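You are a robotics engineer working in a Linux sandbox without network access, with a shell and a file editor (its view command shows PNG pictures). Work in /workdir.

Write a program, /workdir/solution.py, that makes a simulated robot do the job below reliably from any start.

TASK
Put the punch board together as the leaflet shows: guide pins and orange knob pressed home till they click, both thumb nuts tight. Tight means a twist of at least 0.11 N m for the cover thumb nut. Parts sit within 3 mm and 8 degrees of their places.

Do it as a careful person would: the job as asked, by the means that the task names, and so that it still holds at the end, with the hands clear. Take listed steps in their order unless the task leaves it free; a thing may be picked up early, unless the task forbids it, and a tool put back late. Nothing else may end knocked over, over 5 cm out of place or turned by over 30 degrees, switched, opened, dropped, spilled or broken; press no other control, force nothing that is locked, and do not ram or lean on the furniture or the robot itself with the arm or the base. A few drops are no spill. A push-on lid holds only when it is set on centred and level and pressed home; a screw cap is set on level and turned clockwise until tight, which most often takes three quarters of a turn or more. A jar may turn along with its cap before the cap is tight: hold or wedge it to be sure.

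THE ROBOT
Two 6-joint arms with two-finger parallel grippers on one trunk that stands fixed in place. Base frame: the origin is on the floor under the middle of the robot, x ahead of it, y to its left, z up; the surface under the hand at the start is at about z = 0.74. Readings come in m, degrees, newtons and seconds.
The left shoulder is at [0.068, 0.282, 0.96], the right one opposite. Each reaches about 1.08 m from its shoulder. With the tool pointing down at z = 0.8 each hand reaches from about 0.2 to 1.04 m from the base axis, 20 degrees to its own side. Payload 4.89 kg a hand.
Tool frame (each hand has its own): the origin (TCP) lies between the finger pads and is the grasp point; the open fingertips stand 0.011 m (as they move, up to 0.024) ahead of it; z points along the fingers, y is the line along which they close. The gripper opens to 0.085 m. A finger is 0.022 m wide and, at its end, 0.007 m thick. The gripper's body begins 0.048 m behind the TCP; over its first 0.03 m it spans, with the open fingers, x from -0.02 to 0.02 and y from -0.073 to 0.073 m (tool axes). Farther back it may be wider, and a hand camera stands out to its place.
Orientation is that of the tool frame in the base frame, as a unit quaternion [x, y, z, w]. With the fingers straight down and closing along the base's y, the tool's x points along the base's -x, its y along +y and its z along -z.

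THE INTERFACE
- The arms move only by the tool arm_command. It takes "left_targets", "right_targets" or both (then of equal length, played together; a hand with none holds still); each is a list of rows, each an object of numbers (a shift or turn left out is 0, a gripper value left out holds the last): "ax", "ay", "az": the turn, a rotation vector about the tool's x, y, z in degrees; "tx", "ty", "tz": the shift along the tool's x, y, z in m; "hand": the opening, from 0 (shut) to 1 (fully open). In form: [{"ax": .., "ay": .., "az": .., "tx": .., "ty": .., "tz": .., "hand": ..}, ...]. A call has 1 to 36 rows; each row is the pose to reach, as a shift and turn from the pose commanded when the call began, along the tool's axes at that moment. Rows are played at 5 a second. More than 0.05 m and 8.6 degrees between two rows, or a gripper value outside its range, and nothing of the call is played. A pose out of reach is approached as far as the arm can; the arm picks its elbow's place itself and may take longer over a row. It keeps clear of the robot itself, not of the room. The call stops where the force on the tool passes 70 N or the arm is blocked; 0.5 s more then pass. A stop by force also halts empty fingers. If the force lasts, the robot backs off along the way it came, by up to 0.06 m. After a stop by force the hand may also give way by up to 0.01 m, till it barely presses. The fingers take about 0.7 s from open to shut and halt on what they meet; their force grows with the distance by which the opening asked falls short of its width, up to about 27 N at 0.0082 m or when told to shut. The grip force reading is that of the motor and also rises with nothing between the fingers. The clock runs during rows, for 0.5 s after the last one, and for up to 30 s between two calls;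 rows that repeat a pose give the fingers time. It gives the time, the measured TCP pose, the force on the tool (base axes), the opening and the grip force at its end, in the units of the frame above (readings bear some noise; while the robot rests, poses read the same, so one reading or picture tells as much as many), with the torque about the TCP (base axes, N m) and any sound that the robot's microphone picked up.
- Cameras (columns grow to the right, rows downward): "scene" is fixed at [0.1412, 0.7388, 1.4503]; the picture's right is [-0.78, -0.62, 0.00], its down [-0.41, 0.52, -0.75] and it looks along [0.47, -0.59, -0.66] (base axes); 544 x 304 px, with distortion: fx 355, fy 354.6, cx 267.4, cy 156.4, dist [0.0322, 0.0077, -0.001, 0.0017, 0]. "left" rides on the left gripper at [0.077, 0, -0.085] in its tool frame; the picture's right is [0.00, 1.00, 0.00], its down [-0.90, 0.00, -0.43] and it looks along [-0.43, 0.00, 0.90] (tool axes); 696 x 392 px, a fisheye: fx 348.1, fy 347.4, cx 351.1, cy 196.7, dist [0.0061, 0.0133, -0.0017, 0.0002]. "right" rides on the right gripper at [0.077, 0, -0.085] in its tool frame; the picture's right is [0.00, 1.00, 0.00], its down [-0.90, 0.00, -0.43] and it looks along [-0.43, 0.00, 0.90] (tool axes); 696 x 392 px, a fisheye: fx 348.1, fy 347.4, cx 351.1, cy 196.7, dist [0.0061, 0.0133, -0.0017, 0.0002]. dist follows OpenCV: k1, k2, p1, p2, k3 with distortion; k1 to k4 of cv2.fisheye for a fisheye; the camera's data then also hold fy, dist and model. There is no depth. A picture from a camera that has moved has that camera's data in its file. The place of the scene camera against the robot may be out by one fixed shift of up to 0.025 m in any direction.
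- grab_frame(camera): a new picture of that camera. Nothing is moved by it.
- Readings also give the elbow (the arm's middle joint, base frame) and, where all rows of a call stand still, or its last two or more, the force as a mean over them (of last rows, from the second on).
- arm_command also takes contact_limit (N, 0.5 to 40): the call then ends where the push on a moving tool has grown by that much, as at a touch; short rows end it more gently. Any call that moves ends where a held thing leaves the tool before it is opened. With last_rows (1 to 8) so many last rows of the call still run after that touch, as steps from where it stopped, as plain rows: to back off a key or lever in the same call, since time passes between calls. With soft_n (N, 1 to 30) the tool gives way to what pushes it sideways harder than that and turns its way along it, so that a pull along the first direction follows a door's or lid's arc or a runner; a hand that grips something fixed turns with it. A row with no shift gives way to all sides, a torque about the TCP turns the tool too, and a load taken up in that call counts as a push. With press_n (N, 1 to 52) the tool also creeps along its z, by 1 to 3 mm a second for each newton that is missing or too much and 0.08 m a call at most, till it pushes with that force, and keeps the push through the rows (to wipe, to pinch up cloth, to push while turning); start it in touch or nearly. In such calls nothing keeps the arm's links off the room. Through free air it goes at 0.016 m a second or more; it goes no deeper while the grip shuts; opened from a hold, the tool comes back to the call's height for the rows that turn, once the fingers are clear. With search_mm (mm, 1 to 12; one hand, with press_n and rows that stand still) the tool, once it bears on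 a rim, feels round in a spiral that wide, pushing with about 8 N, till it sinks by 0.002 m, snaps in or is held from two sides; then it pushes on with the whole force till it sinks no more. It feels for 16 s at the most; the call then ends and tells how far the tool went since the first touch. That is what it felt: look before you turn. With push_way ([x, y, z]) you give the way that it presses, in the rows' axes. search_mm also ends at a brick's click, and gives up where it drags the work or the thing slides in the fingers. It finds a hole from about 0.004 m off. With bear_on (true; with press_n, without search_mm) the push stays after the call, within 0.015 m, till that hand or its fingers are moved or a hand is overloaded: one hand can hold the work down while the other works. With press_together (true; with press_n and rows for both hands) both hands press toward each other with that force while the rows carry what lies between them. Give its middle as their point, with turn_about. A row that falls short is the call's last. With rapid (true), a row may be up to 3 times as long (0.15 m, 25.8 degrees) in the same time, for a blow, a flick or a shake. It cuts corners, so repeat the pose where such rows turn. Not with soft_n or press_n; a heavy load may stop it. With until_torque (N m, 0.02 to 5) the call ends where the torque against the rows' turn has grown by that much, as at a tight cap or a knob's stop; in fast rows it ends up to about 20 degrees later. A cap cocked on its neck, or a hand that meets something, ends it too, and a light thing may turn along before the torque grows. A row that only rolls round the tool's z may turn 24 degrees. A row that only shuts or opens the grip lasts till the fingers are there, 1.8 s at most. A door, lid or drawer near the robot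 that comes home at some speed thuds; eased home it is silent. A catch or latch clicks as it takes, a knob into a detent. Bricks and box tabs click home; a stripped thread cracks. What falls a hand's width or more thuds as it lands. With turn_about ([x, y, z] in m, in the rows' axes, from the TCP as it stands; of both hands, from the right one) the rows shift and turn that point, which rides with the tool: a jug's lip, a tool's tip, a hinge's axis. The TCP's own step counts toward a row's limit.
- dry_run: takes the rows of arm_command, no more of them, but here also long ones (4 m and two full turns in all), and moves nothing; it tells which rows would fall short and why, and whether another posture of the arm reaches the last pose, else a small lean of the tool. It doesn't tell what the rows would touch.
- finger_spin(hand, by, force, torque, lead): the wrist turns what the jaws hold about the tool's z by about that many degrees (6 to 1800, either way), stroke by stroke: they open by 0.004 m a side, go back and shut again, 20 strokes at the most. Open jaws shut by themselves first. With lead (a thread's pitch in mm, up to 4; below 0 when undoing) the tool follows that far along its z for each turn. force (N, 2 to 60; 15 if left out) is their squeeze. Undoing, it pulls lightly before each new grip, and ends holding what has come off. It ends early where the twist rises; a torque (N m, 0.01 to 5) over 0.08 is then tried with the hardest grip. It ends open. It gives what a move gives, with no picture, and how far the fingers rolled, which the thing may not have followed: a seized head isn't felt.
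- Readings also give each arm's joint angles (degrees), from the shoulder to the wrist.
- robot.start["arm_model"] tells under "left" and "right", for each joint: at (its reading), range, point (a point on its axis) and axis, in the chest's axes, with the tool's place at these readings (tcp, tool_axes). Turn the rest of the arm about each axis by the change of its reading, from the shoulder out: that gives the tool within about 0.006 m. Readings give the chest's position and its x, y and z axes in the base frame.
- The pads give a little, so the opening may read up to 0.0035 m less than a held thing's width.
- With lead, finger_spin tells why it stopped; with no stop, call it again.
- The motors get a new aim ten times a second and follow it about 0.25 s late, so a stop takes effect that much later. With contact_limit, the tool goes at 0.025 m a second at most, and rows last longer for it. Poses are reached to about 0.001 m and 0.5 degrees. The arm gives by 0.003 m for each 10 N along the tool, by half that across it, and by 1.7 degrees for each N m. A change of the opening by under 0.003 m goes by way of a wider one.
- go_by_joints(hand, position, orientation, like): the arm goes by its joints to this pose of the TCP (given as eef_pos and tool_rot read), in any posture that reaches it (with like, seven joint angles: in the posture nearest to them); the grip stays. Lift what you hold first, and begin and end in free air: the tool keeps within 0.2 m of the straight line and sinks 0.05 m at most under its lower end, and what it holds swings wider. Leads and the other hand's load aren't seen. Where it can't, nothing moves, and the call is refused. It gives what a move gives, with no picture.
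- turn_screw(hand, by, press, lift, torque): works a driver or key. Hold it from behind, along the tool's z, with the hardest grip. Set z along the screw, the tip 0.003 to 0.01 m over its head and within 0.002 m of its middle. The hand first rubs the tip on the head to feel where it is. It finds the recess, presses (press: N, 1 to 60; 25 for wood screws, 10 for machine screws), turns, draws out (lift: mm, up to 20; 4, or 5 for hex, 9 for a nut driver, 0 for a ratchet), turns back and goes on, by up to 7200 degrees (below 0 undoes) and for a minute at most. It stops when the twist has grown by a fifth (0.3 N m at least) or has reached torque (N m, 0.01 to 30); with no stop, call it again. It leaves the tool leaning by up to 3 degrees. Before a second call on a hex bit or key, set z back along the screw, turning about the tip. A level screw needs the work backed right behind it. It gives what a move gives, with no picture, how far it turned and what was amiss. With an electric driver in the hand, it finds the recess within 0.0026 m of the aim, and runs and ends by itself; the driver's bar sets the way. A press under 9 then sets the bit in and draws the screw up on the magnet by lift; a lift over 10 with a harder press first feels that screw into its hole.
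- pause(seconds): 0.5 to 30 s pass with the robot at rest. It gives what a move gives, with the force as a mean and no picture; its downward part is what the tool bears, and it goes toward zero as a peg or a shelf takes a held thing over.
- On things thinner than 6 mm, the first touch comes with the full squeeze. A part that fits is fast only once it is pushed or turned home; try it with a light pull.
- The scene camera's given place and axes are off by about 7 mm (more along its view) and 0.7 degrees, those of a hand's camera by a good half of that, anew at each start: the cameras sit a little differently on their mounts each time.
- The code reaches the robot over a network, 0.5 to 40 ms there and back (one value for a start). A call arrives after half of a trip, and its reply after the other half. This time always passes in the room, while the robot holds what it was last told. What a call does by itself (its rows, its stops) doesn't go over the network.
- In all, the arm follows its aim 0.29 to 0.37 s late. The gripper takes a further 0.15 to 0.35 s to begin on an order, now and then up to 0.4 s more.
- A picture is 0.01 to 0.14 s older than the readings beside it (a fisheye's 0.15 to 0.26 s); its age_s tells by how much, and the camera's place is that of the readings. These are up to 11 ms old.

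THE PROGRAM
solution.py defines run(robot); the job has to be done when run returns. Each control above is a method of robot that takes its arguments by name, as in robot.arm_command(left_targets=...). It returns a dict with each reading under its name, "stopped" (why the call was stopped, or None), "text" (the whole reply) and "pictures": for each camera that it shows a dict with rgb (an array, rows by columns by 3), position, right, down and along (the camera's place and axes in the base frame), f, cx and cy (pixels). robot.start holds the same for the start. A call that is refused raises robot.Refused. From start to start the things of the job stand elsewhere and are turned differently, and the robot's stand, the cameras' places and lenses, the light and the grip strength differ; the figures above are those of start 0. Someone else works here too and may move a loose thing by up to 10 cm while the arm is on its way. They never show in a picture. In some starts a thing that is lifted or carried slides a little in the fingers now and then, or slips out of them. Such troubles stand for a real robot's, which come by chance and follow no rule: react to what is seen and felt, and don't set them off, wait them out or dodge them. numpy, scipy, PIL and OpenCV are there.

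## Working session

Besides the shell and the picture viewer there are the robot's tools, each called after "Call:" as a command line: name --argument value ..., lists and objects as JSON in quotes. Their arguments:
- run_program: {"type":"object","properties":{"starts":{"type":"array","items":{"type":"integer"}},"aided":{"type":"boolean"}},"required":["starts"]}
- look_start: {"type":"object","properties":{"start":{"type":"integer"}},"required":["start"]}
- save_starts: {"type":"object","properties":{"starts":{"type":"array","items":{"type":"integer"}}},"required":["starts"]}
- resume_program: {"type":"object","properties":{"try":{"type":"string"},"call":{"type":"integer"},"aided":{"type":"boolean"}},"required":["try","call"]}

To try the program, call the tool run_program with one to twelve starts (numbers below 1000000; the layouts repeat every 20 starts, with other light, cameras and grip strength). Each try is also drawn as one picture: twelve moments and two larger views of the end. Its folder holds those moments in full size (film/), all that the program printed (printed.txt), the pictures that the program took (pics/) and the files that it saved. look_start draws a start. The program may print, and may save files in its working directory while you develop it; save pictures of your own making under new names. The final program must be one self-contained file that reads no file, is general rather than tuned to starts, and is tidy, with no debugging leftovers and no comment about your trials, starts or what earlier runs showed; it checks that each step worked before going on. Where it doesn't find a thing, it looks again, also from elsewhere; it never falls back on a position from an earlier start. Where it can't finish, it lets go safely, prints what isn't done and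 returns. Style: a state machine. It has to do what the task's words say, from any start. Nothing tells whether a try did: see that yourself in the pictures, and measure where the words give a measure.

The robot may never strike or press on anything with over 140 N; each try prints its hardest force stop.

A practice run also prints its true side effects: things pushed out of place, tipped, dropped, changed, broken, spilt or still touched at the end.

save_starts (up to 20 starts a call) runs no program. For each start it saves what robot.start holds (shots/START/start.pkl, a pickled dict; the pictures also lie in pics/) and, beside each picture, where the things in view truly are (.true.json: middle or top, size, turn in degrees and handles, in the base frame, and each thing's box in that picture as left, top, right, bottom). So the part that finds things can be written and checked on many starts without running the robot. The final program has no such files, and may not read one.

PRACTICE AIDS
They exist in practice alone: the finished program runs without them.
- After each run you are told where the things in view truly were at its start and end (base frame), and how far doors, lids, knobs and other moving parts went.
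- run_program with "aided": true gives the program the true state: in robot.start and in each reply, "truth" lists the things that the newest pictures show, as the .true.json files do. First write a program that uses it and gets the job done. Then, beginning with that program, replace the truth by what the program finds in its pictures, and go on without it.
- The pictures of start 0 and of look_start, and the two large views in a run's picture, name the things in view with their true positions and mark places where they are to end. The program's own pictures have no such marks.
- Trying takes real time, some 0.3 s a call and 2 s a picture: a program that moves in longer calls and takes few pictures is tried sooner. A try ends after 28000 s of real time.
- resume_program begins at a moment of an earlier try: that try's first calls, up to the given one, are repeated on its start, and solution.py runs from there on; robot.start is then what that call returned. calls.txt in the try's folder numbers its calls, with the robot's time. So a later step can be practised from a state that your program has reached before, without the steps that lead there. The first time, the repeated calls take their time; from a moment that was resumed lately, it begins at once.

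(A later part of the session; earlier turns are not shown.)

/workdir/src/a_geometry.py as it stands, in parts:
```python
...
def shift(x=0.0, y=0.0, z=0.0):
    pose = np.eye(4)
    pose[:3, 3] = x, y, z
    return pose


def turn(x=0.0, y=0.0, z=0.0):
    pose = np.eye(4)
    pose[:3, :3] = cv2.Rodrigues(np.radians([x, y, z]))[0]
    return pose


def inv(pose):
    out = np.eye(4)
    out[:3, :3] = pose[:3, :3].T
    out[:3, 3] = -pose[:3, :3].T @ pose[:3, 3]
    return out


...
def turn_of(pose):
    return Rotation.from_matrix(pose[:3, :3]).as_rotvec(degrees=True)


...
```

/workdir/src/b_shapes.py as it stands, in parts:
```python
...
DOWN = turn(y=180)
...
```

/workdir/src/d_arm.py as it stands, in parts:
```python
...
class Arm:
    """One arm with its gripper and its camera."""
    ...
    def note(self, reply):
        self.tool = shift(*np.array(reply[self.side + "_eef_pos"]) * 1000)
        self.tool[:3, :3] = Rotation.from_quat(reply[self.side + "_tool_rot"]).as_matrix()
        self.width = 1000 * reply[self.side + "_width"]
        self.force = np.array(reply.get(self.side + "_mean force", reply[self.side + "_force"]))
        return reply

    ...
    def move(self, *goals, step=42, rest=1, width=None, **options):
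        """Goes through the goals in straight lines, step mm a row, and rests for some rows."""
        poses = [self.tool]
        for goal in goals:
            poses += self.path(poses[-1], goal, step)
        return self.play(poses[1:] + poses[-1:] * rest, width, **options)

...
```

Call:
run_program --starts '[0,1,2,5,7,8,13,17]' --aided true

```text
start 0: the program ran to its end; ended at 117 s after 71 calls; force stops 0; side effects: none; picture: runs/006_start0/film.png
truly, at the start (base frame, m): punch board base middle [0.68, -0.031, 0.772], turned -90.0 degrees; die block middle [0.663, 0.213, 0.753], turned 142.0 degrees; coil spring middle [0.607, 0.328, 0.753], turned -4.0 degrees; inch fence middle [0.539, 0.469, 0.745], turned -62.0 degrees; coil spring middle [0.705, 0.453, 0.747], turned -80.0 degrees; centimetre fence middle [0.499, 0.14, 0.749], turned 158.0 degrees; notch punch middle [0.573, -0.216, 0.764], turned 139.0 degrees; head cover middle [0.774, -0.239, 0.761], turned -144.0 degrees; brown scoring stylus middle [0.73, -0.43, 0.8], turned -90.0 degrees; guide pin middle [0.556, 0.354, 0.765], turned -85.0 degrees; guide pin middle [0.56, 0.304, 0.765], turned -85.0 degrees; cover thumb nut middle [0.865, -0.394, 0.747], turned -51.0 degrees; cover thumb nut middle [0.735, -0.341, 0.753], turned -86.0 degrees; orange push knob middle [0.495, -0.138, 0.753], turned -40.0 degrees; second punch parts board middle [0.645, -0.335, 0.754], turned -90.0 degrees; first punch parts board middle [0.634, 0.265, 0.749], turned -85.0 degrees
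truly, at the end (base frame, m): punch board base middle [0.68, -0.031, 0.772], turned -90.0 degrees; die block middle [0.663, 0.213, 0.753], turned 142.0 degrees; coil spring middle [0.607, 0.328, 0.753], turned -4.0 degrees; inch fence middle [0.539, 0.469, 0.745], turned -62.0 degrees; coil spring middle [0.705, 0.453, 0.747], turned -80.0 degrees; centimetre fence middle [0.499, 0.14, 0.749], turned 158.0 degrees; notch punch middle [0.573, -0.216, 0.764], turned 139.0 degrees; head cover middle [0.774, -0.239, 0.761], turned -144.0 degrees; brown scoring stylus middle [0.73, -0.43, 0.8], turned -90.0 degrees; guide pin middle [0.556, 0.354, 0.765], turned -85.0 degrees; guide pin middle [0.56, 0.304, 0.765], turned -85.0 degrees; cover thumb nut middle [0.865, -0.394, 0.747], turned -51.0 degrees; cover thumb nut middle [0.735, -0.341, 0.753], turned -86.0 degrees; orange push knob middle [0.495, -0.138, 0.753], turned -40.0 degrees; second punch parts board middle [0.645, -0.335, 0.754], turned -90.0 degrees; first punch parts board middle [0.634, 0.265, 0.749], turned -85.0 degrees
short (np.float64(2.2383029285599654), np.float64(0.23790648143420134)) None (np.float64(695.4455928063375), np.float64(-15.007827857452304), np.float64(14.518413928185293)) [-14.9, 40.5, 0.0, 63.7, 89.4, 94.0, -14.5]
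short (np.float64(2.10237960416292), np.float64(0.1678806179616215)) None (np.float64(710.0029973222759), np.float64(-14.507746338929975), np.float64(14.454856971661119)) [-14.6, 45.0, 0.0, 59.2, 109.1, 88.8, -14.6]
short (np.float64(2.5337718918639287), np.float64(0.1678806179616215)) None (np.float64(718.3332002144467), np.float64(0.02179005669301759), np.float64(-0.021707138956652265)) [0.1, 46.9, 0.0, 56.2, 108.0, 90.1, 0.0]
short (np.float64(2.042057785666225), np.float64(0.36404972485126924)) None (np.float64(650.570440045711), np.float64(17.05854873414487), np.float64(-16.084556220954653)) [17.3, 33.9, 0.0, 74.4, 89.0, 84.5, 16.2]
short (np.float64(2.988310559496808), np.float64(0.1263725281832485)) None (np.float64(760.2186970505725), np.float64(14.411351692105587), np.float64(-13.939762675465333)) [14.2, 51.9, 0.0, 43.2, 80.5, 86.2, 13.6]
short (np.float64(2.3600847442412323), np.float64(0.3437736457600296)) None (np.float64(411.0696351822296), np.float64(-22.673969872526957), np.float64(22.673969872526957)) [-22.8, -9.0, 0.0, 119.8, 110.9, 89.8, -23.0]
short (np.float64(2.7586228448267556), np.float64(0.1226860875303479)) None (np.float64(724.0438046343935), np.float64(-2.2935280223502232), np.float64(2.2848097229331352)) [2.3, 47.6, 0.0, 55.2, 107.7, 90.2, 2.4]
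short (np.float64(2.603843313258299), np.float64(0.23790648143420126)) None (np.float64(710.2787330875346), np.float64(-2.3719051252094), np.float64(2.291172066087399)) [2.4, 42.9, 0.0, 58.8, 86.5, 89.5, 2.4]
short (np.float64(3.606937759374273), np.float64(0.3011834434149005)) None (np.float64(786.0065696080808), np.float64(-16.007227520352885), np.float64(15.949418940645934)) [15.8, 59.0, 0.0, 33.4, 97.4, 91.3, 15.9]
short (np.float64(3.826225293941759), np.float64(0.5613772058993387)) None (np.float64(411.04775743364263), np.float64(22.62096938469826), np.float64(-22.62096938469826)) [-22.9, -9.6, 0.0, 120.4, 110.8, 89.6, -22.7]
[0.93 1.04 1.05 0.16 0.14 0.16] [-0.04  0.05 -0.08 -0.   -0.    0.  ] 145 13:51:04

start 1: the program ran to its end; ended at 108 s after 63 calls; force stops 0; side effects: none; picture: runs/006_start1/film.png
truly, at the start (base frame, m): punch board base middle [0.771, -0.029, 0.772], turned -74.0 degrees; die block middle [0.986, 0.002, 0.747], turned -89.0 degrees; coil spring middle [0.65, 0.435, 0.747], turned -110.0 degrees; inch fence middle [0.628, 0.206, 0.745], turned 92.0 degrees; centimetre fence middle [0.81, 0.411, 0.75], turned 18.0 degrees; notch punch middle [0.641, -0.249, 0.751], turned 88.0 degrees; head cover middle [0.841, -0.294, 0.763], turned 142.0 degrees; brown scoring stylus middle [0.88, -0.43, 0.8], turned -90.0 degrees; guide pin middle [0.725, 0.37, 0.765], turned -90.0 degrees; guide pin middle [0.725, 0.32, 0.765], turned -90.0 degrees; cover thumb nut middle [0.632, -0.355, 0.747], turned 22.0 degrees; cover thumb nut middle [0.634, -0.45, 0.747], turned -131.0 degrees; orange push knob middle [0.684, -0.337, 0.759], turned -74.0 degrees; first punch parts board middle [0.795, 0.275, 0.749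], turned -90.0 degrees; second punch parts board middle [0.795, -0.335, 0.754], turned -90.0 degrees
truly, at the end (base frame, m): punch board base middle [0.771, -0.029, 0.772], turned -74.0 degrees; die block middle [0.986, 0.002, 0.747], turned -89.0 degrees; inch fence middle [0.628, 0.206, 0.745], turned 92.0 degrees; coil spring middle [0.927, 0.094, 0.747], turned 4.0 degrees; centimetre fence middle [0.81, 0.411, 0.75], turned 18.0 degrees; notch punch middle [0.641, -0.249, 0.751], turned 88.0 degrees; head cover middle [0.841, -0.294, 0.763], turned 142.0 degrees; brown scoring stylus middle [0.88, -0.43, 0.8], turned -90.0 degrees; guide pin middle [0.725, 0.37, 0.765], turned -90.0 degrees; guide pin middle [0.725, 0.32, 0.765], turned -90.0 degrees; cover thumb nut middle [0.632, -0.355, 0.747], turned 22.0 degrees; cover thumb nut middle [0.634, -0.45, 0.747], turned -131.0 degrees; orange push knob middle [0.684, -0.337, 0.759], turned -74.0 degrees; second punch parts board middle [0.795, -0.335, 0.754], turned -90.0 degrees; first punch parts board middle [0.795, 0.275, 0.749], turned -90.0 degrees
short (np.float64(2.0124611797498106), np.float64(0.17304160073348393)) None (np.float64(695.1365638332951), np.float64(-14.930939805529302), np.float64(14.443812346843156)) [-14.8, 40.3, 0.0, 63.8, 89.5, 93.9, -14.3]
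short (np.float64(2.0000000000000453), np.float64(0.2599612937839003)) None (np.float64(753.3863765694285), np.float64(-13.653609534834988), np.float64(13.60358757346546)) [-13.6, 52.5, 0.0, 45.5, 102.9, 88.7, -13.8]
skip right [915. -84. 930.] (np.float64(814.4400526523644), np.float64(13.340810083615763), np.float64(-13.291849417333923))
skip right [796. -15. 949.] (np.float64(820.269294371722), np.float64(20.155319247786213), np.float64(8.47001358188682))
skip left [915.  56. 930.] (np.float64(825.5260157728205), np.float64(-15.1542859308928), np.float64(15.099257048016678))
skip left [795. -44. 949.] (np.float64(848.8656241839018), np.float64(-23.91342866967118), np.float64(-8.195343645237479))
short (np.float64(2.004993765576316), np.float64(0.19847820387379603)) None (np.float64(410.8314888008512), np.float64(22.645278107185057), np.float64(-22.645278107185057)) [-22.6, -8.9, 0.0, 119.6, 110.8, 90.0, -22.7]
[0.89 0.63 0.52 0.13 0.14 0.17] [ 0.06  0.03  0.03 -0.    0.01  0.  ] 128 13:50:42

start 2: the program ran to its end; ended at 112 s after 65 calls; force stops 0; side effects: none; picture: runs/006_start2/film.png
truly, at the start (base frame, m): punch board base middle [0.725, 0.015, 0.772], turned 95.0 degrees; die block middle [0.532, 0.414, 0.747], turned -2.0 degrees; coil spring middle [0.65, 0.32, 0.753], turned -131.0 degrees; inch fence middle [0.844, 0.439, 0.749], turned 152.0 degrees; coil spring middle [0.692, 0.217, 0.753], turned 37.0 degrees; centimetre fence middle [0.87, 0.312, 0.745], turned 99.0 degrees; notch punch middle [0.828, -0.475, 0.751], turned 156.0 degrees; head cover middle [0.795, -0.215, 0.761], turned -80.0 degrees; brown scoring stylus middle [0.763, -0.369, 0.8], turned -90.0 degrees; guide pin middle [0.625, 0.42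, 0.765], turned -90.0 degrees; guide pin middle [0.625, 0.37, 0.765], turned -90.0 degrees; cover thumb nut middle [0.59, -0.417, 0.751], turned 173.0 degrees; cover thumb nut middle [0.653, -0.475, 0.747], turned 86.0 degrees; orange push knob middle [0.532, -0.086, 0.753], turned -174.0 degrees; first punch parts board middle [0.695, 0.325, 0.749], turned -90.0 degrees; second punch parts board middle [0.678, -0.274, 0.754], turned -90.0 degrees
truly, at the end (base frame, m): punch board base middle [0.725, 0.015, 0.772], turned 95.0 degrees; die block middle [0.532, 0.414, 0.747], turned -2.0 degrees; coil spring middle [0.65, 0.32, 0.753], turned -131.0 degrees; inch fence middle [0.844, 0.439, 0.749], turned 152.0 degrees; coil spring middle [0.692, 0.217, 0.753], turned 37.0 degrees; centimetre fence middle [0.87, 0.312, 0.745], turned 99.0 degrees; notch punch middle [0.828, -0.475, 0.751], turned 156.0 degrees; head cover middle [0.795, -0.215, 0.761], turned -80.0 degrees; brown scoring stylus middle [0.763, -0.369, 0.8], turned -90.0 degrees; guide pin middle [0.625, 0.42, 0.765], turned -90.0 degrees; guide pin middle [0.625, 0.37, 0.765], turned -90.0 degrees; cover thumb nut middle [0.59, -0.417, 0.751], turned 173.0 degrees; cover thumb nut middle [0.653, -0.475, 0.747], turned 86.0 degrees; orange push knob middle [0.532, -0.086, 0.753], turned -174.0 degrees; first punch parts board middle [0.695, 0.325, 0.749], turned -90.0 degrees; second punch parts board middle [0.678, -0.274, 0.754], turned -90.0 degrees
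skip right [915. -62. 930.] (np.float64(823.129831991847), np.float64(14.724313484235847), np.float64(-14.670704417931752))
skip right [749.  31. 949.] (np.float64(804.523989209483), np.float64(24.382447702609053), np.float64(8.629936678843222))
skip left [915.  78. 930.] (np.float64(817.2845520824405), np.float64(-13.768135675891363), np.float64(13.717726616809356))
[0.63 0.57 0.53 0.15 0.16 0.16] [ 0.01 -0.09  0.02 -0.01  0.01  0.  ] 132 13:51:23

start 5: the program ran to its end; ended at 113 s after 71 calls; force stops 0; side effects: none; picture: runs/006_start5/film.png
truly, at the start (base frame, m): punch board base middle [0.667, 0.072, 0.772], turned -17.0 degrees; die block middle [0.67, 0.487, 0.753], turned -165.0 degrees; coil spring middle [0.551, 0.26, 0.747], turned 126.0 degrees; inch fence middle [0.521, 0.353, 0.745], turned 69.0 degrees; coil spring middle [0.865, 0.346, 0.747], turned 47.0 degrees; centimetre fence middle [0.856, 0.255, 0.745], turned -97.0 degrees; notch punch middle [0.75, -0.422, 0.751], turned 90.0 degrees; head cover middle [0.864, -0.236, 0.76], turned 158.0 degrees; brown scoring stylus middle [0.78, -0.33, 0.8], turned -90.0 degrees; guide pin middle [0.625, 0.47, 0.765], turned -90.0 degrees; guide pin middle [0.625, 0.42, 0.765], turned -90.0 degrees; cover thumb nut middle [0.838, -0.103, 0.747], turned 1.0 degrees; cover thumb nut middle [0.712, -0.35, 0.753], turned 1.0 degrees; orange push knob middle [0.529, -0.105, 0.753], turned 47.0 degrees; second punch parts board middle [0.695, -0.235, 0.754], turned -90.0 degrees; first punch parts board middle [0.695, 0.375, 0.749], turned -90.0 degrees
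truly, at the end (base frame, m): punch board base middle [0.667, 0.072, 0.772], turned -17.0 degrees; die block middle [0.67, 0.487, 0.753], turned -165.0 degrees; coil spring middle [0.551, 0.26, 0.747], turned 126.0 degrees; inch fence middle [0.521, 0.353, 0.745], turned 69.0 degrees; coil spring middle [0.865, 0.346, 0.747], turned 47.0 degrees; centimetre fence middle [0.856, 0.255, 0.745], turned -97.0 degrees; notch punch middle [0.75, -0.422, 0.751], turned 90.0 degrees; head cover middle [0.864, -0.236, 0.76], turned 158.0 degrees; brown scoring stylus middle [0.78, -0.33, 0.8], turned -90.0 degrees; guide pin middle [0.625, 0.47, 0.765], turned -90.0 degrees; guide pin middle [0.625, 0.42, 0.765], turned -90.0 degrees; cover thumb nut middle [0.838, -0.103, 0.747], turned 1.0 degrees; cover thumb nut middle [0.712, -0.35, 0.753], turned 1.0 degrees; orange push knob middle [0.529, -0.105, 0.753], turned 47.0 degrees; first punch parts board middle [0.695, 0.375, 0.749], turned -90.0 degrees; second punch parts board middle [0.695, -0.235, 0.754], turned -90.0 degrees
short (np.float64(3.1638584039113224), np.float64(0.6875411037429507)) None (np.float64(411.1352191743617), np.float64(-22.641945673498576), np.float64(22.641945673498576)) [-22.8, -8.5, 0.0, 119.0, 110.0, 89.9, -23.1]
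[0.71 0.69 0.47 0.18 0.19 0.2 ] [ 0.1  -0.07  0.   -0.   -0.    0.01] 139 13:51:29

start 7: the program ran to its end; ended at 110 s after 65 calls; force stops 0; side effects: none; picture: runs/006_start7/film.png
truly, at the start (base frame, m): punch board base middle [0.736, 0.038, 0.772], turned -85.0 degrees; die block middle [0.783, 0.544, 0.747], turned 90.0 degrees; coil spring middle [0.605, 0.026, 0.747], turned 127.0 degrees; inch fence middle [0.732, 0.349, 0.751], turned 127.0 degrees; coil spring middle [0.752, 0.443, 0.753], turned 59.0 degrees; centimetre fence middle [0.557, 0.252, 0.749], turned -129.0 degrees; notch punch middle [0.557, 0.081, 0.751], turned 165.0 degrees; head cover middle [0.71, -0.217, 0.763], turned -111.0 degrees; brown scoring stylus middle [0.769, -0.369, 0.8], turned -93.0 degrees; guide pin middle [0.625, 0.42, 0.765], turned -90.0 degrees; guide pin middle [0.625, 0.37, 0.765], turned -90.0 degrees; cover thumb nut middle [0.556, -0.087, 0.747], turned 176.0 degrees; cover thumb nut middle [0.565, -0.187, 0.75], turned 64.0 degrees; orange push knob middle [0.527, -0.369, 0.753], turned 175.0 degrees; first punch parts board middle [0.695, 0.325, 0.749], turned -90.0 degrees; second punch parts board middle [0.688, -0.27, 0.754], turned -93.0 degrees
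truly, at the end (base frame, m): punch board base middle [0.736, 0.038, 0.772], turned -85.0 degrees; die block middle [0.783, 0.544, 0.747], turned 90.0 degrees; coil spring middle [0.605, 0.026, 0.747], turned 127.0 degrees; inch fence middle [0.732, 0.349, 0.751], turned 127.0 degrees; coil spring middle [0.752, 0.443, 0.753], turned 59.0 degrees; centimetre fence middle [0.557, 0.252, 0.749], turned -129.0 degrees; notch punch middle [0.557, 0.081, 0.751], turned 165.0 degrees; head cover middle [0.71, -0.217, 0.763], turned -111.0 degrees; brown scoring stylus middle [0.769, -0.369, 0.8], turned -93.0 degrees; guide pin middle [0.625, 0.37, 0.765], turned -90.0 degrees; cover thumb nut middle [0.556, -0.087, 0.747], turned 176.0 degrees; cover thumb nut middle [0.565, -0.187, 0.75], turned 64.0 degrees; orange push knob middle [0.527, -0.369, 0.753], turned 175.0 degrees; first punch parts board middle [0.695, 0.325, 0.749], turned -90.0 degrees; second punch parts board middle [0.688, -0.27, 0.754], turned -93.0 degrees
short (np.float64(2.161018278497399), np.float64(7.016709298534876e-15)) None (np.float64(411.2749150249973), np.float64(22.62317642829096), np.float64(-22.623176428290957)) [-22.6, -8.9, 0.0, 119.4, 110.5, 90.0, -22.6]
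short (np.float64(2.0639767440550596), np.float64(0.46871848342439004)) None (np.float64(711.1548653747386), np.float64(2.609397132633058), np.float64(-2.5206007748539156)) [2.5, 42.8, 0.0, 59.6, 87.8, 89.2, 2.4]
short (np.float64(2.154065922853806), np.float64(0.03586894866477565)) None (np.float64(594.2003013137399), np.float64(3.138253645015526), np.float64(-2.94933863233903)) [3.0, 25.9, 0.0, 86.6, 92.4, 88.9, 2.8]
short (np.float64(2.0469489490459036), np.float64(0.03586894866477565)) None (np.float64(666.4910608153718), np.float64(19.69772362597623), np.float64(-18.59379124217471)) [19.8, 36.2, 0.0, 70.9, 88.0, 83.3, 18.7]
skip right [915. -51. 930.] (np.float64(827.6324886087262), np.float64(15.411356110355273), np.float64(-15.355484224956092))
skip right [760.  54. 949.] (np.float64(825.5986123192943), np.float64(25.505233327715203), np.float64(8.417964680803395))
short (np.float64(2.7676705006195403), np.float64(0.24608403220988692)) None (np.float64(754.1659471542458), np.float64(13.936772042066117), np.float64(-13.885794453852451)) [-14.0, 52.5, 0.0, 45.8, 103.1, 88.9, -13.9]
short (np.float64(2.4166091947189465), np.float64(0.32601107028952264)) None (np.float64(586.042969425658), np.float64(0.262672547510876), np.float64(-0.2468316568648723)) [-0.2, 25.0, 0.0, 88.4, 93.4, 90.4, -0.4]
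short (np.float64(3.281767816284373), np.float64(0.36404972485126924)) None (np.float64(649.3836804596226), np.float64(-16.804022815528178), np.float64(15.842983386644265)) [16.8, 33.7, 0.0, 74.2, 88.7, 84.4, 16.1]
skip left [915.  89. 930.] (np.float64(813.2889497299446), np.float64(-13.064767148685096), np.float64(13.016747894421439))
[0.98 0.73 1.04 0.17 0.16 0.17] [-0.05 -0.02 -0.06  0.   -0.01  0.02] 132 13:51:21

start 8: the program ran to its end; ended at 106 s after 63 calls; force stops 0; side effects: none; picture: runs/006_start8/film.png
truly, at the start (base frame, m): punch board base middle [0.775, 0.008, 0.772], turned 179.0 degrees; die block middle [0.682, 0.16, 0.747], turned 5.0 degrees; coil spring middle [0.643, 0.344, 0.747], turned -98.0 degrees; inch fence middle [0.947, 0.269, 0.749], turned -45.0 degrees; coil spring middle [0.786, 0.196, 0.746], turned -10.0 degrees; centimetre fence middle [0.808, 0.38, 0.751], turned -117.0 degrees; notch punch middle [0.616, -0.412, 0.751], turned 102.0 degrees; head cover middle [0.866, -0.19, 0.763], turned 41.0 degrees; brown scoring stylus middle [0.88, -0.38, 0.8], turned -90.0 degrees; guide pin middle [0.737, 0.434, 0.765], turned -91.0 degrees; guide pin middle [0.736, 0.384, 0.765], turned -91.0 degrees; cover thumb nut middle [0.944, -0.292, 0.747], turned 30.0 degrees; cover thumb nut middle [0.861, -0.472, 0.747], turned 116.0 degrees; orange push knob middle [0.874, -0.308, 0.759], turned -11.0 degrees; second punch parts board middle [0.795, -0.285, 0.754], turned -90.0 degrees; first punch parts board middle [0.806, 0.338, 0.749], turned -91.0 degrees
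truly, at the end (base frame, m): punch board base middle [0.775, 0.008, 0.772], turned 179.0 degrees; die block middle [0.682, 0.16, 0.747], turned 5.0 degrees; coil spring middle [0.643, 0.344, 0.747], turned -98.0 degrees; inch fence middle [0.947, 0.269, 0.749], turned -45.0 degrees; coil spring middle [0.786, 0.196, 0.746], turned -10.0 degrees; centimetre fence middle [0.808, 0.38, 0.751], turned -117.0 degrees; notch punch middle [0.616, -0.412, 0.751], turned 102.0 degrees; head cover middle [0.866, -0.19, 0.763], turned 41.0 degrees; brown scoring stylus middle [0.88, -0.38, 0.8], turned -90.0 degrees; guide pin middle [0.737, 0.434, 0.765], turned -91.0 degrees; guide pin middle [0.736, 0.384, 0.765], turned -91.0 degrees; cover thumb nut middle [0.944, -0.292, 0.747], turned 30.0 degrees; cover thumb nut middle [0.861, -0.472, 0.747], turned 116.0 degrees; orange push knob middle [0.874, -0.308, 0.759], turned -11.0 degrees; first punch parts board middle [0.806, 0.338, 0.749], turned -91.0 degrees; second punch parts board middle [0.795, -0.285, 0.754], turned -90.0 degrees
skip right [915. -66. 930.] (np.float64(821.6806996885803), np.float64(14.495542739976951), np.float64(-14.442694017776345))
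skip right [800.  23. 949.] (np.float64(841.7156339038567), np.float64(22.460580823792704), np.float64(8.262266229128178))
short (np.float64(2.6795522013948507), np.float64(0.2806902870644446)) None (np.float64(411.06663504297023), np.float64(-22.641945673498576), np.float64(22.641945673498576)) [-22.7, -9.4, 0.0, 120.2, 110.9, 89.9, -22.5]
skip left [915.  74. 930.] (np.float64(818.6440353442013), np.float64(-13.998821930413051), np.float64(13.947635592716273))
skip left [800.  -6. 949.] (np.float64(833.883595411703), np.float64(-21.431130730741742), np.float64(-8.336891672285894))
short (np.float64(2.630589287593213), np.float64(0.19847820387379603)) None (np.float64(411.06663504297023), np.float64(22.641945673498576), np.float64(-22.641945673498576)) [-22.6, -9.6, 0.0, 120.2, 110.8, 90.0, -22.5]
[0.65 0.6  0.65 0.14 0.17 0.17] [-0.09  0.06 -0.08  0.    0.   -0.01] 131 13:50:46

start 13: the program ran to its end; ended at 89 s after 53 calls; force stops 0; side effects: none; picture: runs/006_start13/film.png
truly, at the start (base frame, m): punch board base middle [0.835, 0.021, 0.772], turned -90.0 degrees; die block middle [0.643, 0.452, 0.751], turned -126.0 degrees; coil spring middle [0.953, 0.337, 0.747], turned -62.0 degrees; inch fence middle [0.642, 0.308, 0.749], turned 166.0 degrees; coil spring middle [0.874, 0.294, 0.753], turned -74.0 degrees; centimetre fence middle [0.783, 0.281, 0.751], turned 110.0 degrees; notch punch middle [0.682, -0.097, 0.751], turned 13.0 degrees; head cover middle [0.805, -0.239, 0.763], turned -118.0 degrees; brown scoring stylus middle [0.884, -0.385, 0.8], turned -86.0 degrees; guide pin middle [0.72, 0.434, 0.765], turned -86.0 degrees; guide pin middle [0.723, 0.384, 0.765], turned -86.0 degrees; cover thumb nut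 middle [0.97, -0.11, 0.747], turned -48.0 degrees; cover thumb nut middle [1.01, -0.227, 0.747], turned -33.0 degrees; orange push knob middle [0.675, -0.425, 0.757], turned 15.0 degrees; first punch parts board middle [0.796, 0.344, 0.749], turned -86.0 degrees; second punch parts board middle [0.793, -0.297, 0.754], turned -86.0 degrees
truly, at the end (base frame, m): punch board base middle [0.835, 0.021, 0.772], turned -90.0 degrees; die block middle [0.643, 0.452, 0.751], turned -126.0 degrees; coil spring middle [0.953, 0.337, 0.747], turned -62.0 degrees; inch fence middle [0.642, 0.308, 0.749], turned 166.0 degrees; coil spring middle [0.874, 0.294, 0.753], turned -74.0 degrees; centimetre fence middle [0.783, 0.281, 0.751], turned 110.0 degrees; notch punch middle [0.682, -0.097, 0.751], turned 13.0 degrees; head cover middle [0.805, -0.239, 0.763], turned -118.0 degrees; brown scoring stylus middle [0.884, -0.385, 0.8], turned -86.0 degrees; guide pin middle [0.72, 0.434, 0.765], turned -86.0 degrees; guide pin middle [0.723, 0.384, 0.765], turned -86.0 degrees; cover thumb nut middle [0.97, -0.11, 0.747], turned -48.0 degrees; cover thumb nut middle [1.01, -0.227, 0.747], turned -33.0 degrees; orange push knob middle [0.675, -0.425, 0.757], turned 15.0 degrees; first punch parts board middle [0.796, 0.344, 0.749], turned -86.0 degrees; second punch parts board middle [0.793, -0.297, 0.754], turned -86.0 degrees
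short (np.float64(2.282542442102649), np.float64(0.30985878279950035)) None (np.float64(693.8895211620753), np.float64(-13.063615673082605), np.float64(12.633009532973574)) [-12.9, 40.3, 0.0, 63.6, 89.0, 93.6, -12.2]
short (np.float64(2.694438717061467), np.float64(0.26582035789715025)) None (np.float64(752.1373472881259), np.float64(-11.941568969180295), np.float64(11.897425067555428)) [-12.1, 52.5, 0.0, 46.1, 103.4, 88.8, -12.3]
short (np.float64(2.0832666655999375), np.float64(0.26582035789715025)) None (np.float64(766.1557868060917), np.float64(1.8223466669739619), np.float64(-1.8154167369098273)) [1.9, 55.2, 0.0, 40.6, 100.8, 90.0, 1.7]
short (np.float64(2.8792360097775913), np.float64(0.47613397351987835)) None (np.float64(770.710345056236), np.float64(16.16655066394018), np.float64(-15.643096119181246)) [16.4, 54.8, 0.0, 37.4, 77.4, 85.9, 15.6]
skip right [915. -60. 930.] (np.float64(824.2305496827064), np.float64(14.903190700241337), np.float64(-14.848989483610492))
skip right [841.  16. 884.] (np.float64(801.7796144644315), np.float64(20.5589728127564), np.float64(-60.91211602417637))
skip right [836.  25. 923.] (np.float64(811.0421685640675), np.float64(21.208091273201145), np.float64(-131.5612344846211))
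skip right [865. -28. 892.] (np.float64(814.2561069187268), np.float64(11.726490395881227), np.float64(19.22778329885216))
skip right [860.  35. 949.] (np.float64(898.3288252592088), np.float64(21.714132688968565), np.float64(7.761511100400282))
skip right [808.  72. 892.] (np.float64(811.1631005881405), np.float64(30.551762138213896), np.float64(-0.9759586130500844))
skip right [836.  17. 923.] (np.float64(806.5025569549468), np.float64(20.73701087069527), np.float64(78.90984591788477))
skip left [915.  80. 930.] (np.float64(816.1837791154582), np.float64(-13.586910431933422), np.float64(13.537114280054396))
skip left [861.   8. 949.] (np.float64(878.8221386770505), np.float64(-19.13376813824521), np.float64(-7.926787177673124))
short (np.float64(2.0476464165727135), np.float64(0.23599068756269723)) None (np.float64(786.8442380339994), np.float64(-18.636609185880115), np.float64(61.401290585916755)) [18.7, 59.8, 0.0, 31.7, 91.3, 89.9, 61.4]
[0.61 1.02 0.93 0.18 0.19 0.17] [-0.09 -0.01  0.09 -0.    0.01  0.01] 108 13:50:54

start 17: the program ran to its end; ended at 57 s after 39 calls; force stops 0; side effects: none; picture: runs/006_start17/film.png
truly, at the start (base frame, m): punch board base middle [0.883, -0.024, 0.772], turned 40.0 degrees; die block middle [0.704, 0.369, 0.751], turned 99.0 degrees; coil spring middle [0.679, 0.009, 0.747], turned -88.0 degrees; inch fence middle [1.041, 0.376, 0.745], turned -154.0 degrees; coil spring middle [0.743, 0.282, 0.753], turned 119.0 degrees; centimetre fence middle [0.816, 0.487, 0.745], turned 55.0 degrees; notch punch middle [0.651, -0.442, 0.751], turned 69.0 degrees; head cover middle [0.973, -0.252, 0.761], turned 145.0 degrees; brown scoring stylus middle [0.933, -0.431, 0.8], turned -92.0 degrees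; guide pin middle [0.775, 0.37, 0.765], turned -90.0 degrees; guide pin middle [0.775, 0.32, 0.765], turned -90.0 degrees; cover thumb nut middle [0.952, -0.397, 0.753], turned 141.0 degrees; cover thumb nut middle [0.889, -0.463, 0.753], turned 27.0 degrees; orange push knob middle [0.681, -0.33, 0.753], turned -44.0 degrees; second punch parts board middle [0.85, -0.334, 0.754], turned -92.0 degrees; first punch parts board middle [0.845, 0.275, 0.749], turned -90.0 degrees
truly, at the end (base frame, m): punch board base middle [0.883, -0.024, 0.772], turned 40.0 degrees; die block middle [0.704, 0.369, 0.751], turned 99.0 degrees; coil spring middle [0.679, 0.009, 0.747], turned -88.0 degrees; inch fence middle [1.041, 0.376, 0.745], turned -154.0 degrees; coil spring middle [0.743, 0.282, 0.753], turned 119.0 degrees; centimetre fence middle [0.816, 0.487, 0.745], turned 55.0 degrees; notch punch middle [0.651, -0.442, 0.751], turned 69.0 degrees; head cover middle [0.973, -0.252, 0.761], turned 145.0 degrees; brown scoring stylus middle [0.933, -0.431, 0.8], turned -92.0 degrees; guide pin middle [0.775, 0.37, 0.765], turned -90.0 degrees; guide pin middle [0.775, 0.32, 0.765], turned -90.0 degrees; cover thumb nut middle [0.952, -0.397, 0.753], turned 141.0 degrees; cover thumb nut middle [0.889, -0.463, 0.753], turned 27.0 degrees; orange push knob middle [0.681, -0.33, 0.753], turned -44.0 degrees
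skip right [915. -82. 930.] (np.float64(815.8076204759392), np.float64(13.497788929980677), np.float64(-13.448294917460448))
skip right [889. -29. 884.] (np.float64(823.2659088174045), np.float64(16.821139487810015), np.float64(-61.12855967191078))
skip right [885. -20. 923.] (np.float64(832.3122864797551), np.float64(17.454797308037776), np.float64(-131.76221749213855))
skip right [910. -75. 892.] (np.float64(835.3665706895996), np.float64(8.188845732270151), np.float64(18.785119288502425))
skip right [909. -11. 949.] (np.float64(919.4387813273823), np.float64(17.93410686585101), np.float64(7.590930353596062))
skip right [860.  29. 892.] (np.float64(832.4150728409504), np.float64(26.57611298492907), np.float64(-0.952908890200761))
skip right [883. -28. 923.] (np.float64(827.7674784266538), np.float64(16.99595470353071), np.float64(78.69662511236854))
skip right [875. -22. 884.] (np.float64(814.653739242434), np.float64(17.51863807737118), np.float64(148.17394173852807))
short (np.float64(2.1748563170931523), np.float64(0.2675250972376566)) None (np.float64(573.693459565216), np.float64(15.63783104345251), np.float64(-14.737022459044834)) [-15.5, 23.3, 0.0, 91.1, 95.2, 95.5, -14.7]
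skip left [915.  58. 930.] (np.float64(824.9156054280178), np.float64(-14.987761517717383), np.float64(14.933281070790839))
skip left [882. -32. 884.] (np.float64(844.8641046273275), np.float64(-20.5795459320307), np.float64(-77.76394836221816))
skip left [887. -23. 923.] (np.float64(853.6951270942043), np.float64(-19.96961581300707), np.float64(-148.37387848124177))
skip left [857. -75. 892.] (np.float64(853.790206982003), np.float64(-29.20650992598066), np.float64(0.930780852472931))
skip left [908. -38. 949.] (np.float64(940.6606639803748), np.float64(-20.752828239886504), np.float64(-7.426663796290436))
skip left [912.  26. 892.] (np.float64(856.6062755975728), np.float64(-11.240170267182293), np.float64(-18.35941103244845))
skip left [880. -27. 923.] (np.float64(849.1452291728848), np.float64(-20.33462894590774), np.float64(61.99113465165889))
skip left [880. -17. 884.] (np.float64(836.2472756619233), np.float64(-19.74154876815264), np.float64(131.39805447390378))
short (np.float64(3.352610922848021), np.float64(0.34377364576003183)) None (np.float64(411.2803733838931), np.float64(22.636421396248682), np.float64(-22.636421396248682)) [-22.6, -9.4, 0.0, 120.2, 110.9, 90.0, -22.3]
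[0.63 0.57 0.85 0.15 0.15 0.15] [-0.15  0.08 -0.1  -0.    0.    0.01] 70 13:49:48
```

```bash
ls /workdir/runs; df -h /workdir | tail -1; du -sh /workdir/runs
```

```text
002_start1
003_start9
004_start9
005_start9
006_start0
006_start1
006_start13
006_start17
006_start2
006_start5
006_start7
006_start8
/dev/vda        252G  1.9G   80G   3% /
511M	/workdir/runs
```

```bash
cd /workdir; cat src/a_geometry.py src/b_shapes.py src/c_fit.py src/d_arm.py > solution.py; cat >> solution.py <<'E'
def run(robot):
    np.set_printoptions(suppress=True,linewidth=200,precision=2)
    f=open('log.txt','w');a=Arm(robot,'right')
    def e(T): return np.r_[(a.tool-T)[:3,3],turn_of(a.tool@inv(T))]
    for p,y in (((700,-100,860),0),((780,0,850),70),((600,-300,900),-60),((760,-50,850),20)):
        T=shift(*p)@turn(z=y)@DOWN
        a.move(T,rest=1);print('move',e(T),file=f)
        for i in range(3): a.note(robot.pause(seconds=.5));print('   wait',e(T),file=f)
        for i in range(3): a.move(T,step=3,rest=1);print('   again',e(T),file=f)
    T=a.tool
    for ax in ('tx','ty','tz'):
        o=[]
        for d in [.3]*4+[-.3]*4:
            a.note(robot.arm_command(right_targets=[{ax:d/1000}]*2));o.append((inv(T)@a.tool)['xyz'.index(ax[1]),3])
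        print(ax,np.array(o),file=f)
    for d in (20,-20,20,-20,5,5,5):
        T=a.tool@shift(z=d);a.move(T,step=4);print(d,e(T),file=f)
    F=[]
    for i in range(8): r=a.note(robot.pause(seconds=.5));F.append(np.r_[r['right_force'],r.get('right_mean force',[0,0,0]),r['right_moment']])
    print(np.mean(F,0),np.std(F,0),r.keys(),file=f)
    f.close()
E
```

```text
(no output)
```

Call:
run_program --starts '[0]' --aided true

```text
start 0: the program ran to its end; ended at 89 s after 67 calls; force stops 0; side effects: none; picture: runs/007_start0/film.png
truly, at the start (base frame, m): punch board base middle [0.68, -0.031, 0.772], turned -90.0 degrees; die block middle [0.663, 0.213, 0.753], turned 142.0 degrees; coil spring middle [0.607, 0.328, 0.753], turned -4.0 degrees; inch fence middle [0.539, 0.469, 0.745], turned -62.0 degrees; coil spring middle [0.705, 0.453, 0.747], turned -80.0 degrees; centimetre fence middle [0.499, 0.14, 0.749], turned 158.0 degrees; notch punch middle [0.573, -0.216, 0.764], turned 139.0 degrees; head cover middle [0.774, -0.239, 0.761], turned -144.0 degrees; brown scoring stylus middle [0.73, -0.43, 0.8], turned -90.0 degrees; guide pin middle [0.556, 0.354, 0.765], turned -85.0 degrees; guide pin middle [0.56, 0.304, 0.765], turned -85.0 degrees; cover thumb nut middle [0.865, -0.394, 0.747], turned -51.0 degrees; cover thumb nut middle [0.735, -0.341, 0.753], turned -86.0 degrees; orange push knob middle [0.495, -0.138, 0.753], turned -40.0 degrees; second punch parts board middle [0.645, -0.335, 0.754], turned -90.0 degrees; first punch parts board middle [0.634, 0.265, 0.749], turned -85.0 degrees
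truly, at the end (base frame, m): punch board base middle [0.68, -0.031, 0.772], turned -90.0 degrees; die block middle [0.663, 0.213, 0.753], turned 142.0 degrees; coil spring middle [0.607, 0.328, 0.753], turned -4.0 degrees; inch fence middle [0.539, 0.469, 0.745], turned -62.0 degrees; coil spring middle [0.705, 0.453, 0.747], turned -80.0 degrees; centimetre fence middle [0.499, 0.14, 0.749], turned 158.0 degrees; notch punch middle [0.573, -0.216, 0.764], turned 139.0 degrees; head cover middle [0.774, -0.239, 0.761], turned -144.0 degrees; brown scoring stylus middle [0.73, -0.43, 0.8], turned -90.0 degrees; guide pin middle [0.556, 0.354, 0.765], turned -85.0 degrees; guide pin middle [0.56, 0.304, 0.765], turned -85.0 degrees; cover thumb nut middle [0.865, -0.394, 0.747], turned -51.0 degrees; cover thumb nut middle [0.735, -0.341, 0.753], turned -86.0 degrees; orange push knob middle [0.495, -0.138, 0.753], turned -40.0 degrees; punch board leaflet middle [0.981, -0.038, 0.873], turned -88.0 degrees; second punch parts board middle [0.645, -0.335, 0.754], turned -90.0 degrees
```

```bash
cd /workdir; cat runs/007_start0/log.txt
```

```text
move [0.6 0.6 0.5 0.  0.  0. ]
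   wait [0.6 0.4 0.6 0.  0.  0. ]
   wait [0.6 0.5 0.6 0.  0.  0. ]
   wait [0.6 0.4 0.6 0.  0.  0. ]
   again [-0.3 -0.3 -0.4  0.   0.   0. ]
   again [-0.3 -0.3 -0.4  0.   0.   0. ]
   again [-0.5  0.   0.4  0.   0.   0. ]
move [ 0.2  -0.5  -0.4  -0.16  0.03  0.05]
   wait [ 0.3  -0.6  -0.3  -0.    0.    0.05]
   wait [ 0.3  -0.5  -0.3  -0.    0.    0.05]
   wait [ 0.3  -0.5  -0.4  -0.    0.    0.05]
   again [ 0.    0.3  -0.2  -0.    0.    0.05]
   again [ 0.1   0.2  -0.2  -0.    0.    0.05]
   again [ 0.    0.2   0.6  -0.    0.    0.05]
move [-1.2   1.4   0.2  -0.06 -0.1  -0.41]
   wait [-1.2   1.4   0.1  -0.06 -0.1  -0.41]
   wait [-1.2   1.4   0.1  -0.06 -0.1  -0.41]
   wait [-1.2   1.4   0.1  -0.06 -0.1  -0.41]
   again [-0.1  -0.4  -1.   -0.06 -0.1   0.1 ]
   again [ 0.4  -0.3   0.4   0.37  0.18  0.1 ]
   again [ 0.3  -0.2   0.4  -0.06 -0.1   0.1 ]
move [ 0.   -0.6  -1.5  -0.25  0.07  0.04]
   wait [ 0.1  -0.8  -1.3  -0.23 -0.04  0.04]
   wait [ 0.1  -0.8  -1.3  -0.23 -0.04  0.04]
   wait [ 0.1  -0.8  -1.3  -0.23 -0.04  0.04]
   again [ 0.2  -1.1   0.3  -0.23 -0.04  0.04]
   again [-0.2   1.6   0.4   0.19  0.27  0.04]
   again [ 0.2  -0.7  -0.7   0.19  0.27  0.04]
tx [-0.03  0.16  0.16  1.25  1.25  1.25  0.35  0.35]
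ty [1.09 1.09 1.09 2.14 2.1  2.14 2.1  1.08]
tz [ 0.11  1.01  1.01  1.01  1.01  1.01 -0.1   0.11]
20 [ 0.09 -0.26 -0.5   0.    0.    0.  ]
-20 [ 0.51 -0.14  0.9   0.    0.    0.  ]
20 [-1.11  0.04 -0.4   0.    0.    0.  ]
-20 [ 1.01 -0.14 -0.1   0.    0.    0.  ]
5 [-0.28 -0.22  1.2   0.    0.    0.  ]
5 [ 0.02  1.08 -0.1   0.    0.    0.  ]
5 [ 0.42 -0.72 -1.    0.    0.    0.  ]
[ 0.09 -0.21 -0.11  0.01 -0.   -0.01  0.    0.01  0.01] [0.66 0.58 0.39 0.11 0.12 0.15 0.02 0.03 0.01] dict_keys(['stopped', 'text', 't', 'left_eef_pos', 'left_tool_rot', 'left_force', 'left_mean force', 'left_moment', 'left_width', 'left_grip_force', 'left_joint angles', 'left_elbow', 'right_eef_pos', 'right_tool_rot', 'right_force', 'right_mean force', 'right_moment', 'right_width', 'right_grip_force', 'right_joint angles', 'right_elbow', 'chest position', 'chest axes', 'truth', 'pictures'])
```

```bash
cd /workdir; cat src/a_geometry.py src/b_shapes.py src/c_fit.py src/d_arm.py > solution.py; cat >> solution.py <<'E'
def run(robot):
    np.set_printoptions(suppress=True,linewidth=250,precision=1)
    f=open('log.txt','w');a=Arm(robot,'right')
    def e(T): return np.r_[(a.tool-T)[:3,3],turn_of(a.tool@inv(T))]
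    def pr(n,o,k=3): print(n,file=f);[print(' '.join('%.1f'%x for x in r),file=f) for r in np.array(o).T[:k]]
    T=shift(700,-100,860)@turn(z=40)@DOWN;a.move(T)
    o=[e(T)]
    for d in [.2]*14+[-.2]*14: a.note(robot.arm_command(right_targets=[{'tx':d/1000}]));o.append(e(T))
    pr('tx .2',o)
    o=[e(T)]
    for d in [1]*5+[-1]*5+[2.5,-2.5]*3: a.note(robot.arm_command(right_targets=[{'tx':d/1000}]));o.append(e(T))
    pr('tx 1',o)
    o=[e(T)]
    for d in [.15]*8+[-.15]*8: a.note(robot.arm_command(right_targets=[{'ax':d}]));o.append(e(T))
    pr('ax',o,6)
    for kw in (dict(contact_limit=5),dict(soft_n=5)):
        o=[e(T)]
        for d in [.25]*8+[-.25]*8: a.note(robot.arm_command(right_targets=[{'tx':d/1000}]*2,**kw));o.append(e(T))
        pr(str(kw),o)
    o=[]
    for d in np.arange(10)*.25:
        G=shift(d,0,0)@T
        try: r=a.note(robot.go_by_joints(hand='right',position=(G[:3,3]/1000).tolist(),orientation=Rotation.from_matrix(G[:3,:3]).as_quat().tolist()));o.append(e(T))
        except robot.Refused as x: print(x,file=f);break
    pr('joints',o,6)
    f.close()
E
```

```text
(no output)
```

Call:
run_program --starts '[0]' --aided true

```text
start 0: the program ran to its end; ended at 103 s after 103 calls; force stops 0; side effects: none; picture: runs/008_start0/film.png
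truly, at the start (base frame, m): punch board base middle [0.68, -0.031, 0.772], turned -90.0 degrees; die block middle [0.663, 0.213, 0.753], turned 142.0 degrees; coil spring middle [0.607, 0.328, 0.753], turned -4.0 degrees; inch fence middle [0.539, 0.469, 0.745], turned -62.0 degrees; coil spring middle [0.705, 0.453, 0.747], turned -80.0 degrees; centimetre fence middle [0.499, 0.14, 0.749], turned 158.0 degrees; notch punch middle [0.573, -0.216, 0.764], turned 139.0 degrees; head cover middle [0.774, -0.239, 0.761], turned -144.0 degrees; brown scoring stylus middle [0.73, -0.43, 0.8], turned -90.0 degrees; guide pin middle [0.556, 0.354, 0.765], turned -85.0 degrees; guide pin middle [0.56, 0.304, 0.765], turned -85.0 degrees; cover thumb nut middle [0.865, -0.394, 0.747], turned -51.0 degrees; cover thumb nut middle [0.735, -0.341, 0.753], turned -86.0 degrees; orange push knob middle [0.495, -0.138, 0.753], turned -40.0 degrees; second punch parts board middle [0.645, -0.335, 0.754], turned -90.0 degrees; first punch parts board middle [0.634, 0.265, 0.749], turned -85.0 degrees
truly, at the end (base frame, m): punch board base middle [0.68, -0.031, 0.772], turned -90.0 degrees; die block middle [0.663, 0.213, 0.753], turned 142.0 degrees; coil spring middle [0.607, 0.328, 0.753], turned -4.0 degrees; inch fence middle [0.539, 0.469, 0.745], turned -62.0 degrees; coil spring middle [0.705, 0.453, 0.747], turned -80.0 degrees; centimetre fence middle [0.499, 0.14, 0.749], turned 158.0 degrees; notch punch middle [0.573, -0.216, 0.764], turned 139.0 degrees; head cover middle [0.774, -0.239, 0.761], turned -144.0 degrees; brown scoring stylus middle [0.73, -0.43, 0.8], turned -90.0 degrees; guide pin middle [0.556, 0.354, 0.765], turned -85.0 degrees; guide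 pin middle [0.56, 0.304, 0.765], turned -85.0 degrees; cover thumb nut middle [0.865, -0.394, 0.747], turned -51.0 degrees; cover thumb nut middle [0.735, -0.341, 0.753], turned -86.0 degrees; orange push knob middle [0.495, -0.138, 0.753], turned -40.0 degrees; second punch parts board middle [0.645, -0.335, 0.754], turned -90.0 degrees; punch board leaflet middle [0.981, -0.038, 0.873], turned -88.0 degrees
```

```bash
cd /workdir; cat runs/008_start0/log.txt; tail -3 runs/008_start0/calls.txt
```

```text
tx .2
0.4 0.4 0.4 -0.4 -0.4 -0.4 -0.4 -1.3 -1.3 -1.3 -1.3 -2.0 -2.0 -2.0 -2.0 -2.0 -2.0 -1.2 -1.2 -1.2 -1.2 -1.2 -0.2 -0.2 -0.2 -0.2 -0.2 -0.2 -1.0
0.2 0.1 0.1 -0.6 -0.5 -0.5 -0.5 -1.3 -1.3 -1.3 -1.3 -1.7 -1.7 -1.7 -1.7 -1.7 -1.7 -1.2 -1.3 -1.3 -1.3 -1.3 -0.4 -0.4 -0.4 -0.5 -0.4 -0.5 0.1
0.3 0.4 0.4 0.4 0.4 0.4 0.4 0.4 0.4 0.4 0.4 0.5 0.5 0.5 0.5 0.5 0.5 0.3 0.3 0.3 0.3 0.3 0.3 0.2 0.2 0.2 0.2 0.2 -0.7
tx 1
-1.0 -1.6 -1.6 -2.9 -3.9 -4.6 -2.9 -2.1 -2.1 -0.6 0.3 -2.4 0.2 -2.1 0.5 -1.8 -0.4
0.1 -0.8 -0.8 -1.8 -2.3 -3.0 -2.6 -1.9 -1.9 -0.8 0.0 -2.2 -0.1 -1.7 0.1 -1.9 -0.7
-0.7 -0.8 -0.7 -0.7 -0.5 -0.4 -0.3 0.6 0.6 -0.1 -0.1 -0.5 0.0 -0.4 -0.9 -1.3 -0.1
ax
-0.4 0.5 0.6 -0.2 -0.2 -0.3 -0.2 -0.2 0.2 0.2 0.3 -0.4 -0.4 -0.2 -0.3 -0.3 -0.4
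-0.7 0.1 0.1 -0.5 -0.3 -0.2 -0.3 -0.3 0.7 0.6 0.5 -0.1 0.0 -0.1 -0.1 -0.1 -0.2
-0.1 -0.1 -0.1 -0.1 -0.2 -0.3 -0.2 -0.2 -0.2 0.0 0.0 -0.1 0.0 0.0 -0.1 0.0 0.9
0.1 -0.3 -0.3 -0.3 -0.3 -0.7 -0.7 -0.7 -1.1 -1.1 -0.7 -0.7 -0.7 -0.3 -0.3 -0.3 0.1
0.1 -0.1 -0.1 -0.1 -0.1 -0.5 -0.5 -0.5 -0.8 -0.8 -0.4 -0.4 -0.4 -0.1 -0.1 -0.1 0.1
0.1 0.1 0.1 0.1 0.1 0.1 0.1 0.1 0.1 0.1 0.1 0.1 0.1 0.1 0.1 0.1 0.1
{'contact_limit': 5}
-0.4 -0.3 -0.3 0.3 -0.3 -0.3 -0.3 -0.3 -0.3 -1.1 -1.1 -0.3 -0.3 -0.3 -0.7 -0.7 -0.7
-0.2 -0.3 -0.3 -1.1 -1.8 -1.7 -1.7 -1.7 -1.7 -0.7 -0.7 -0.5 -0.5 -0.5 0.0 0.0 0.0
0.9 0.9 0.9 -0.2 -0.3 -0.3 -0.3 -0.3 -0.3 0.0 0.0 0.0 -0.1 -0.1 -0.1 -0.2 -0.2
{'soft_n': 5}
-0.7 -0.7 -0.7 -0.7 -0.7 -1.5 -1.5 -1.5 -1.5 -1.5 -1.5 -1.5 -1.5 -0.8 -0.8 -0.8 -0.8
0.0 0.0 0.0 0.0 0.0 -0.8 -0.8 -0.8 -0.8 -0.7 -0.7 -0.7 -0.7 -0.1 -0.2 -0.2 -0.2
-0.2 -0.2 -0.2 -0.2 -0.2 -0.3 -0.3 -0.3 -0.3 -0.3 -0.3 -0.3 -0.3 -0.3 -0.2 -0.2 -0.2
joints
0.1 0.1 0.5 0.4 0.4 1.6 1.5 1.5 1.5 2.0
0.5 0.5 0.1 0.2 0.2 -0.2 -0.1 -0.1 -0.1 0.5
0.0 0.0 0.0 0.1 0.1 0.0 0.2 0.2 0.2 0.1
0.1 0.1 0.1 0.1 0.1 0.1 0.1 0.1 0.1 0.1
0.1 0.1 0.1 0.1 0.1 0.1 0.1 0.1 0.1 0.1
0.1 0.1 0.1 0.1 0.1 0.1 0.1 0.1 0.1 0.1
101 100.7 s go_by_joints
102 101.6 s go_by_joints
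103 102.5 s go_by_joints
```

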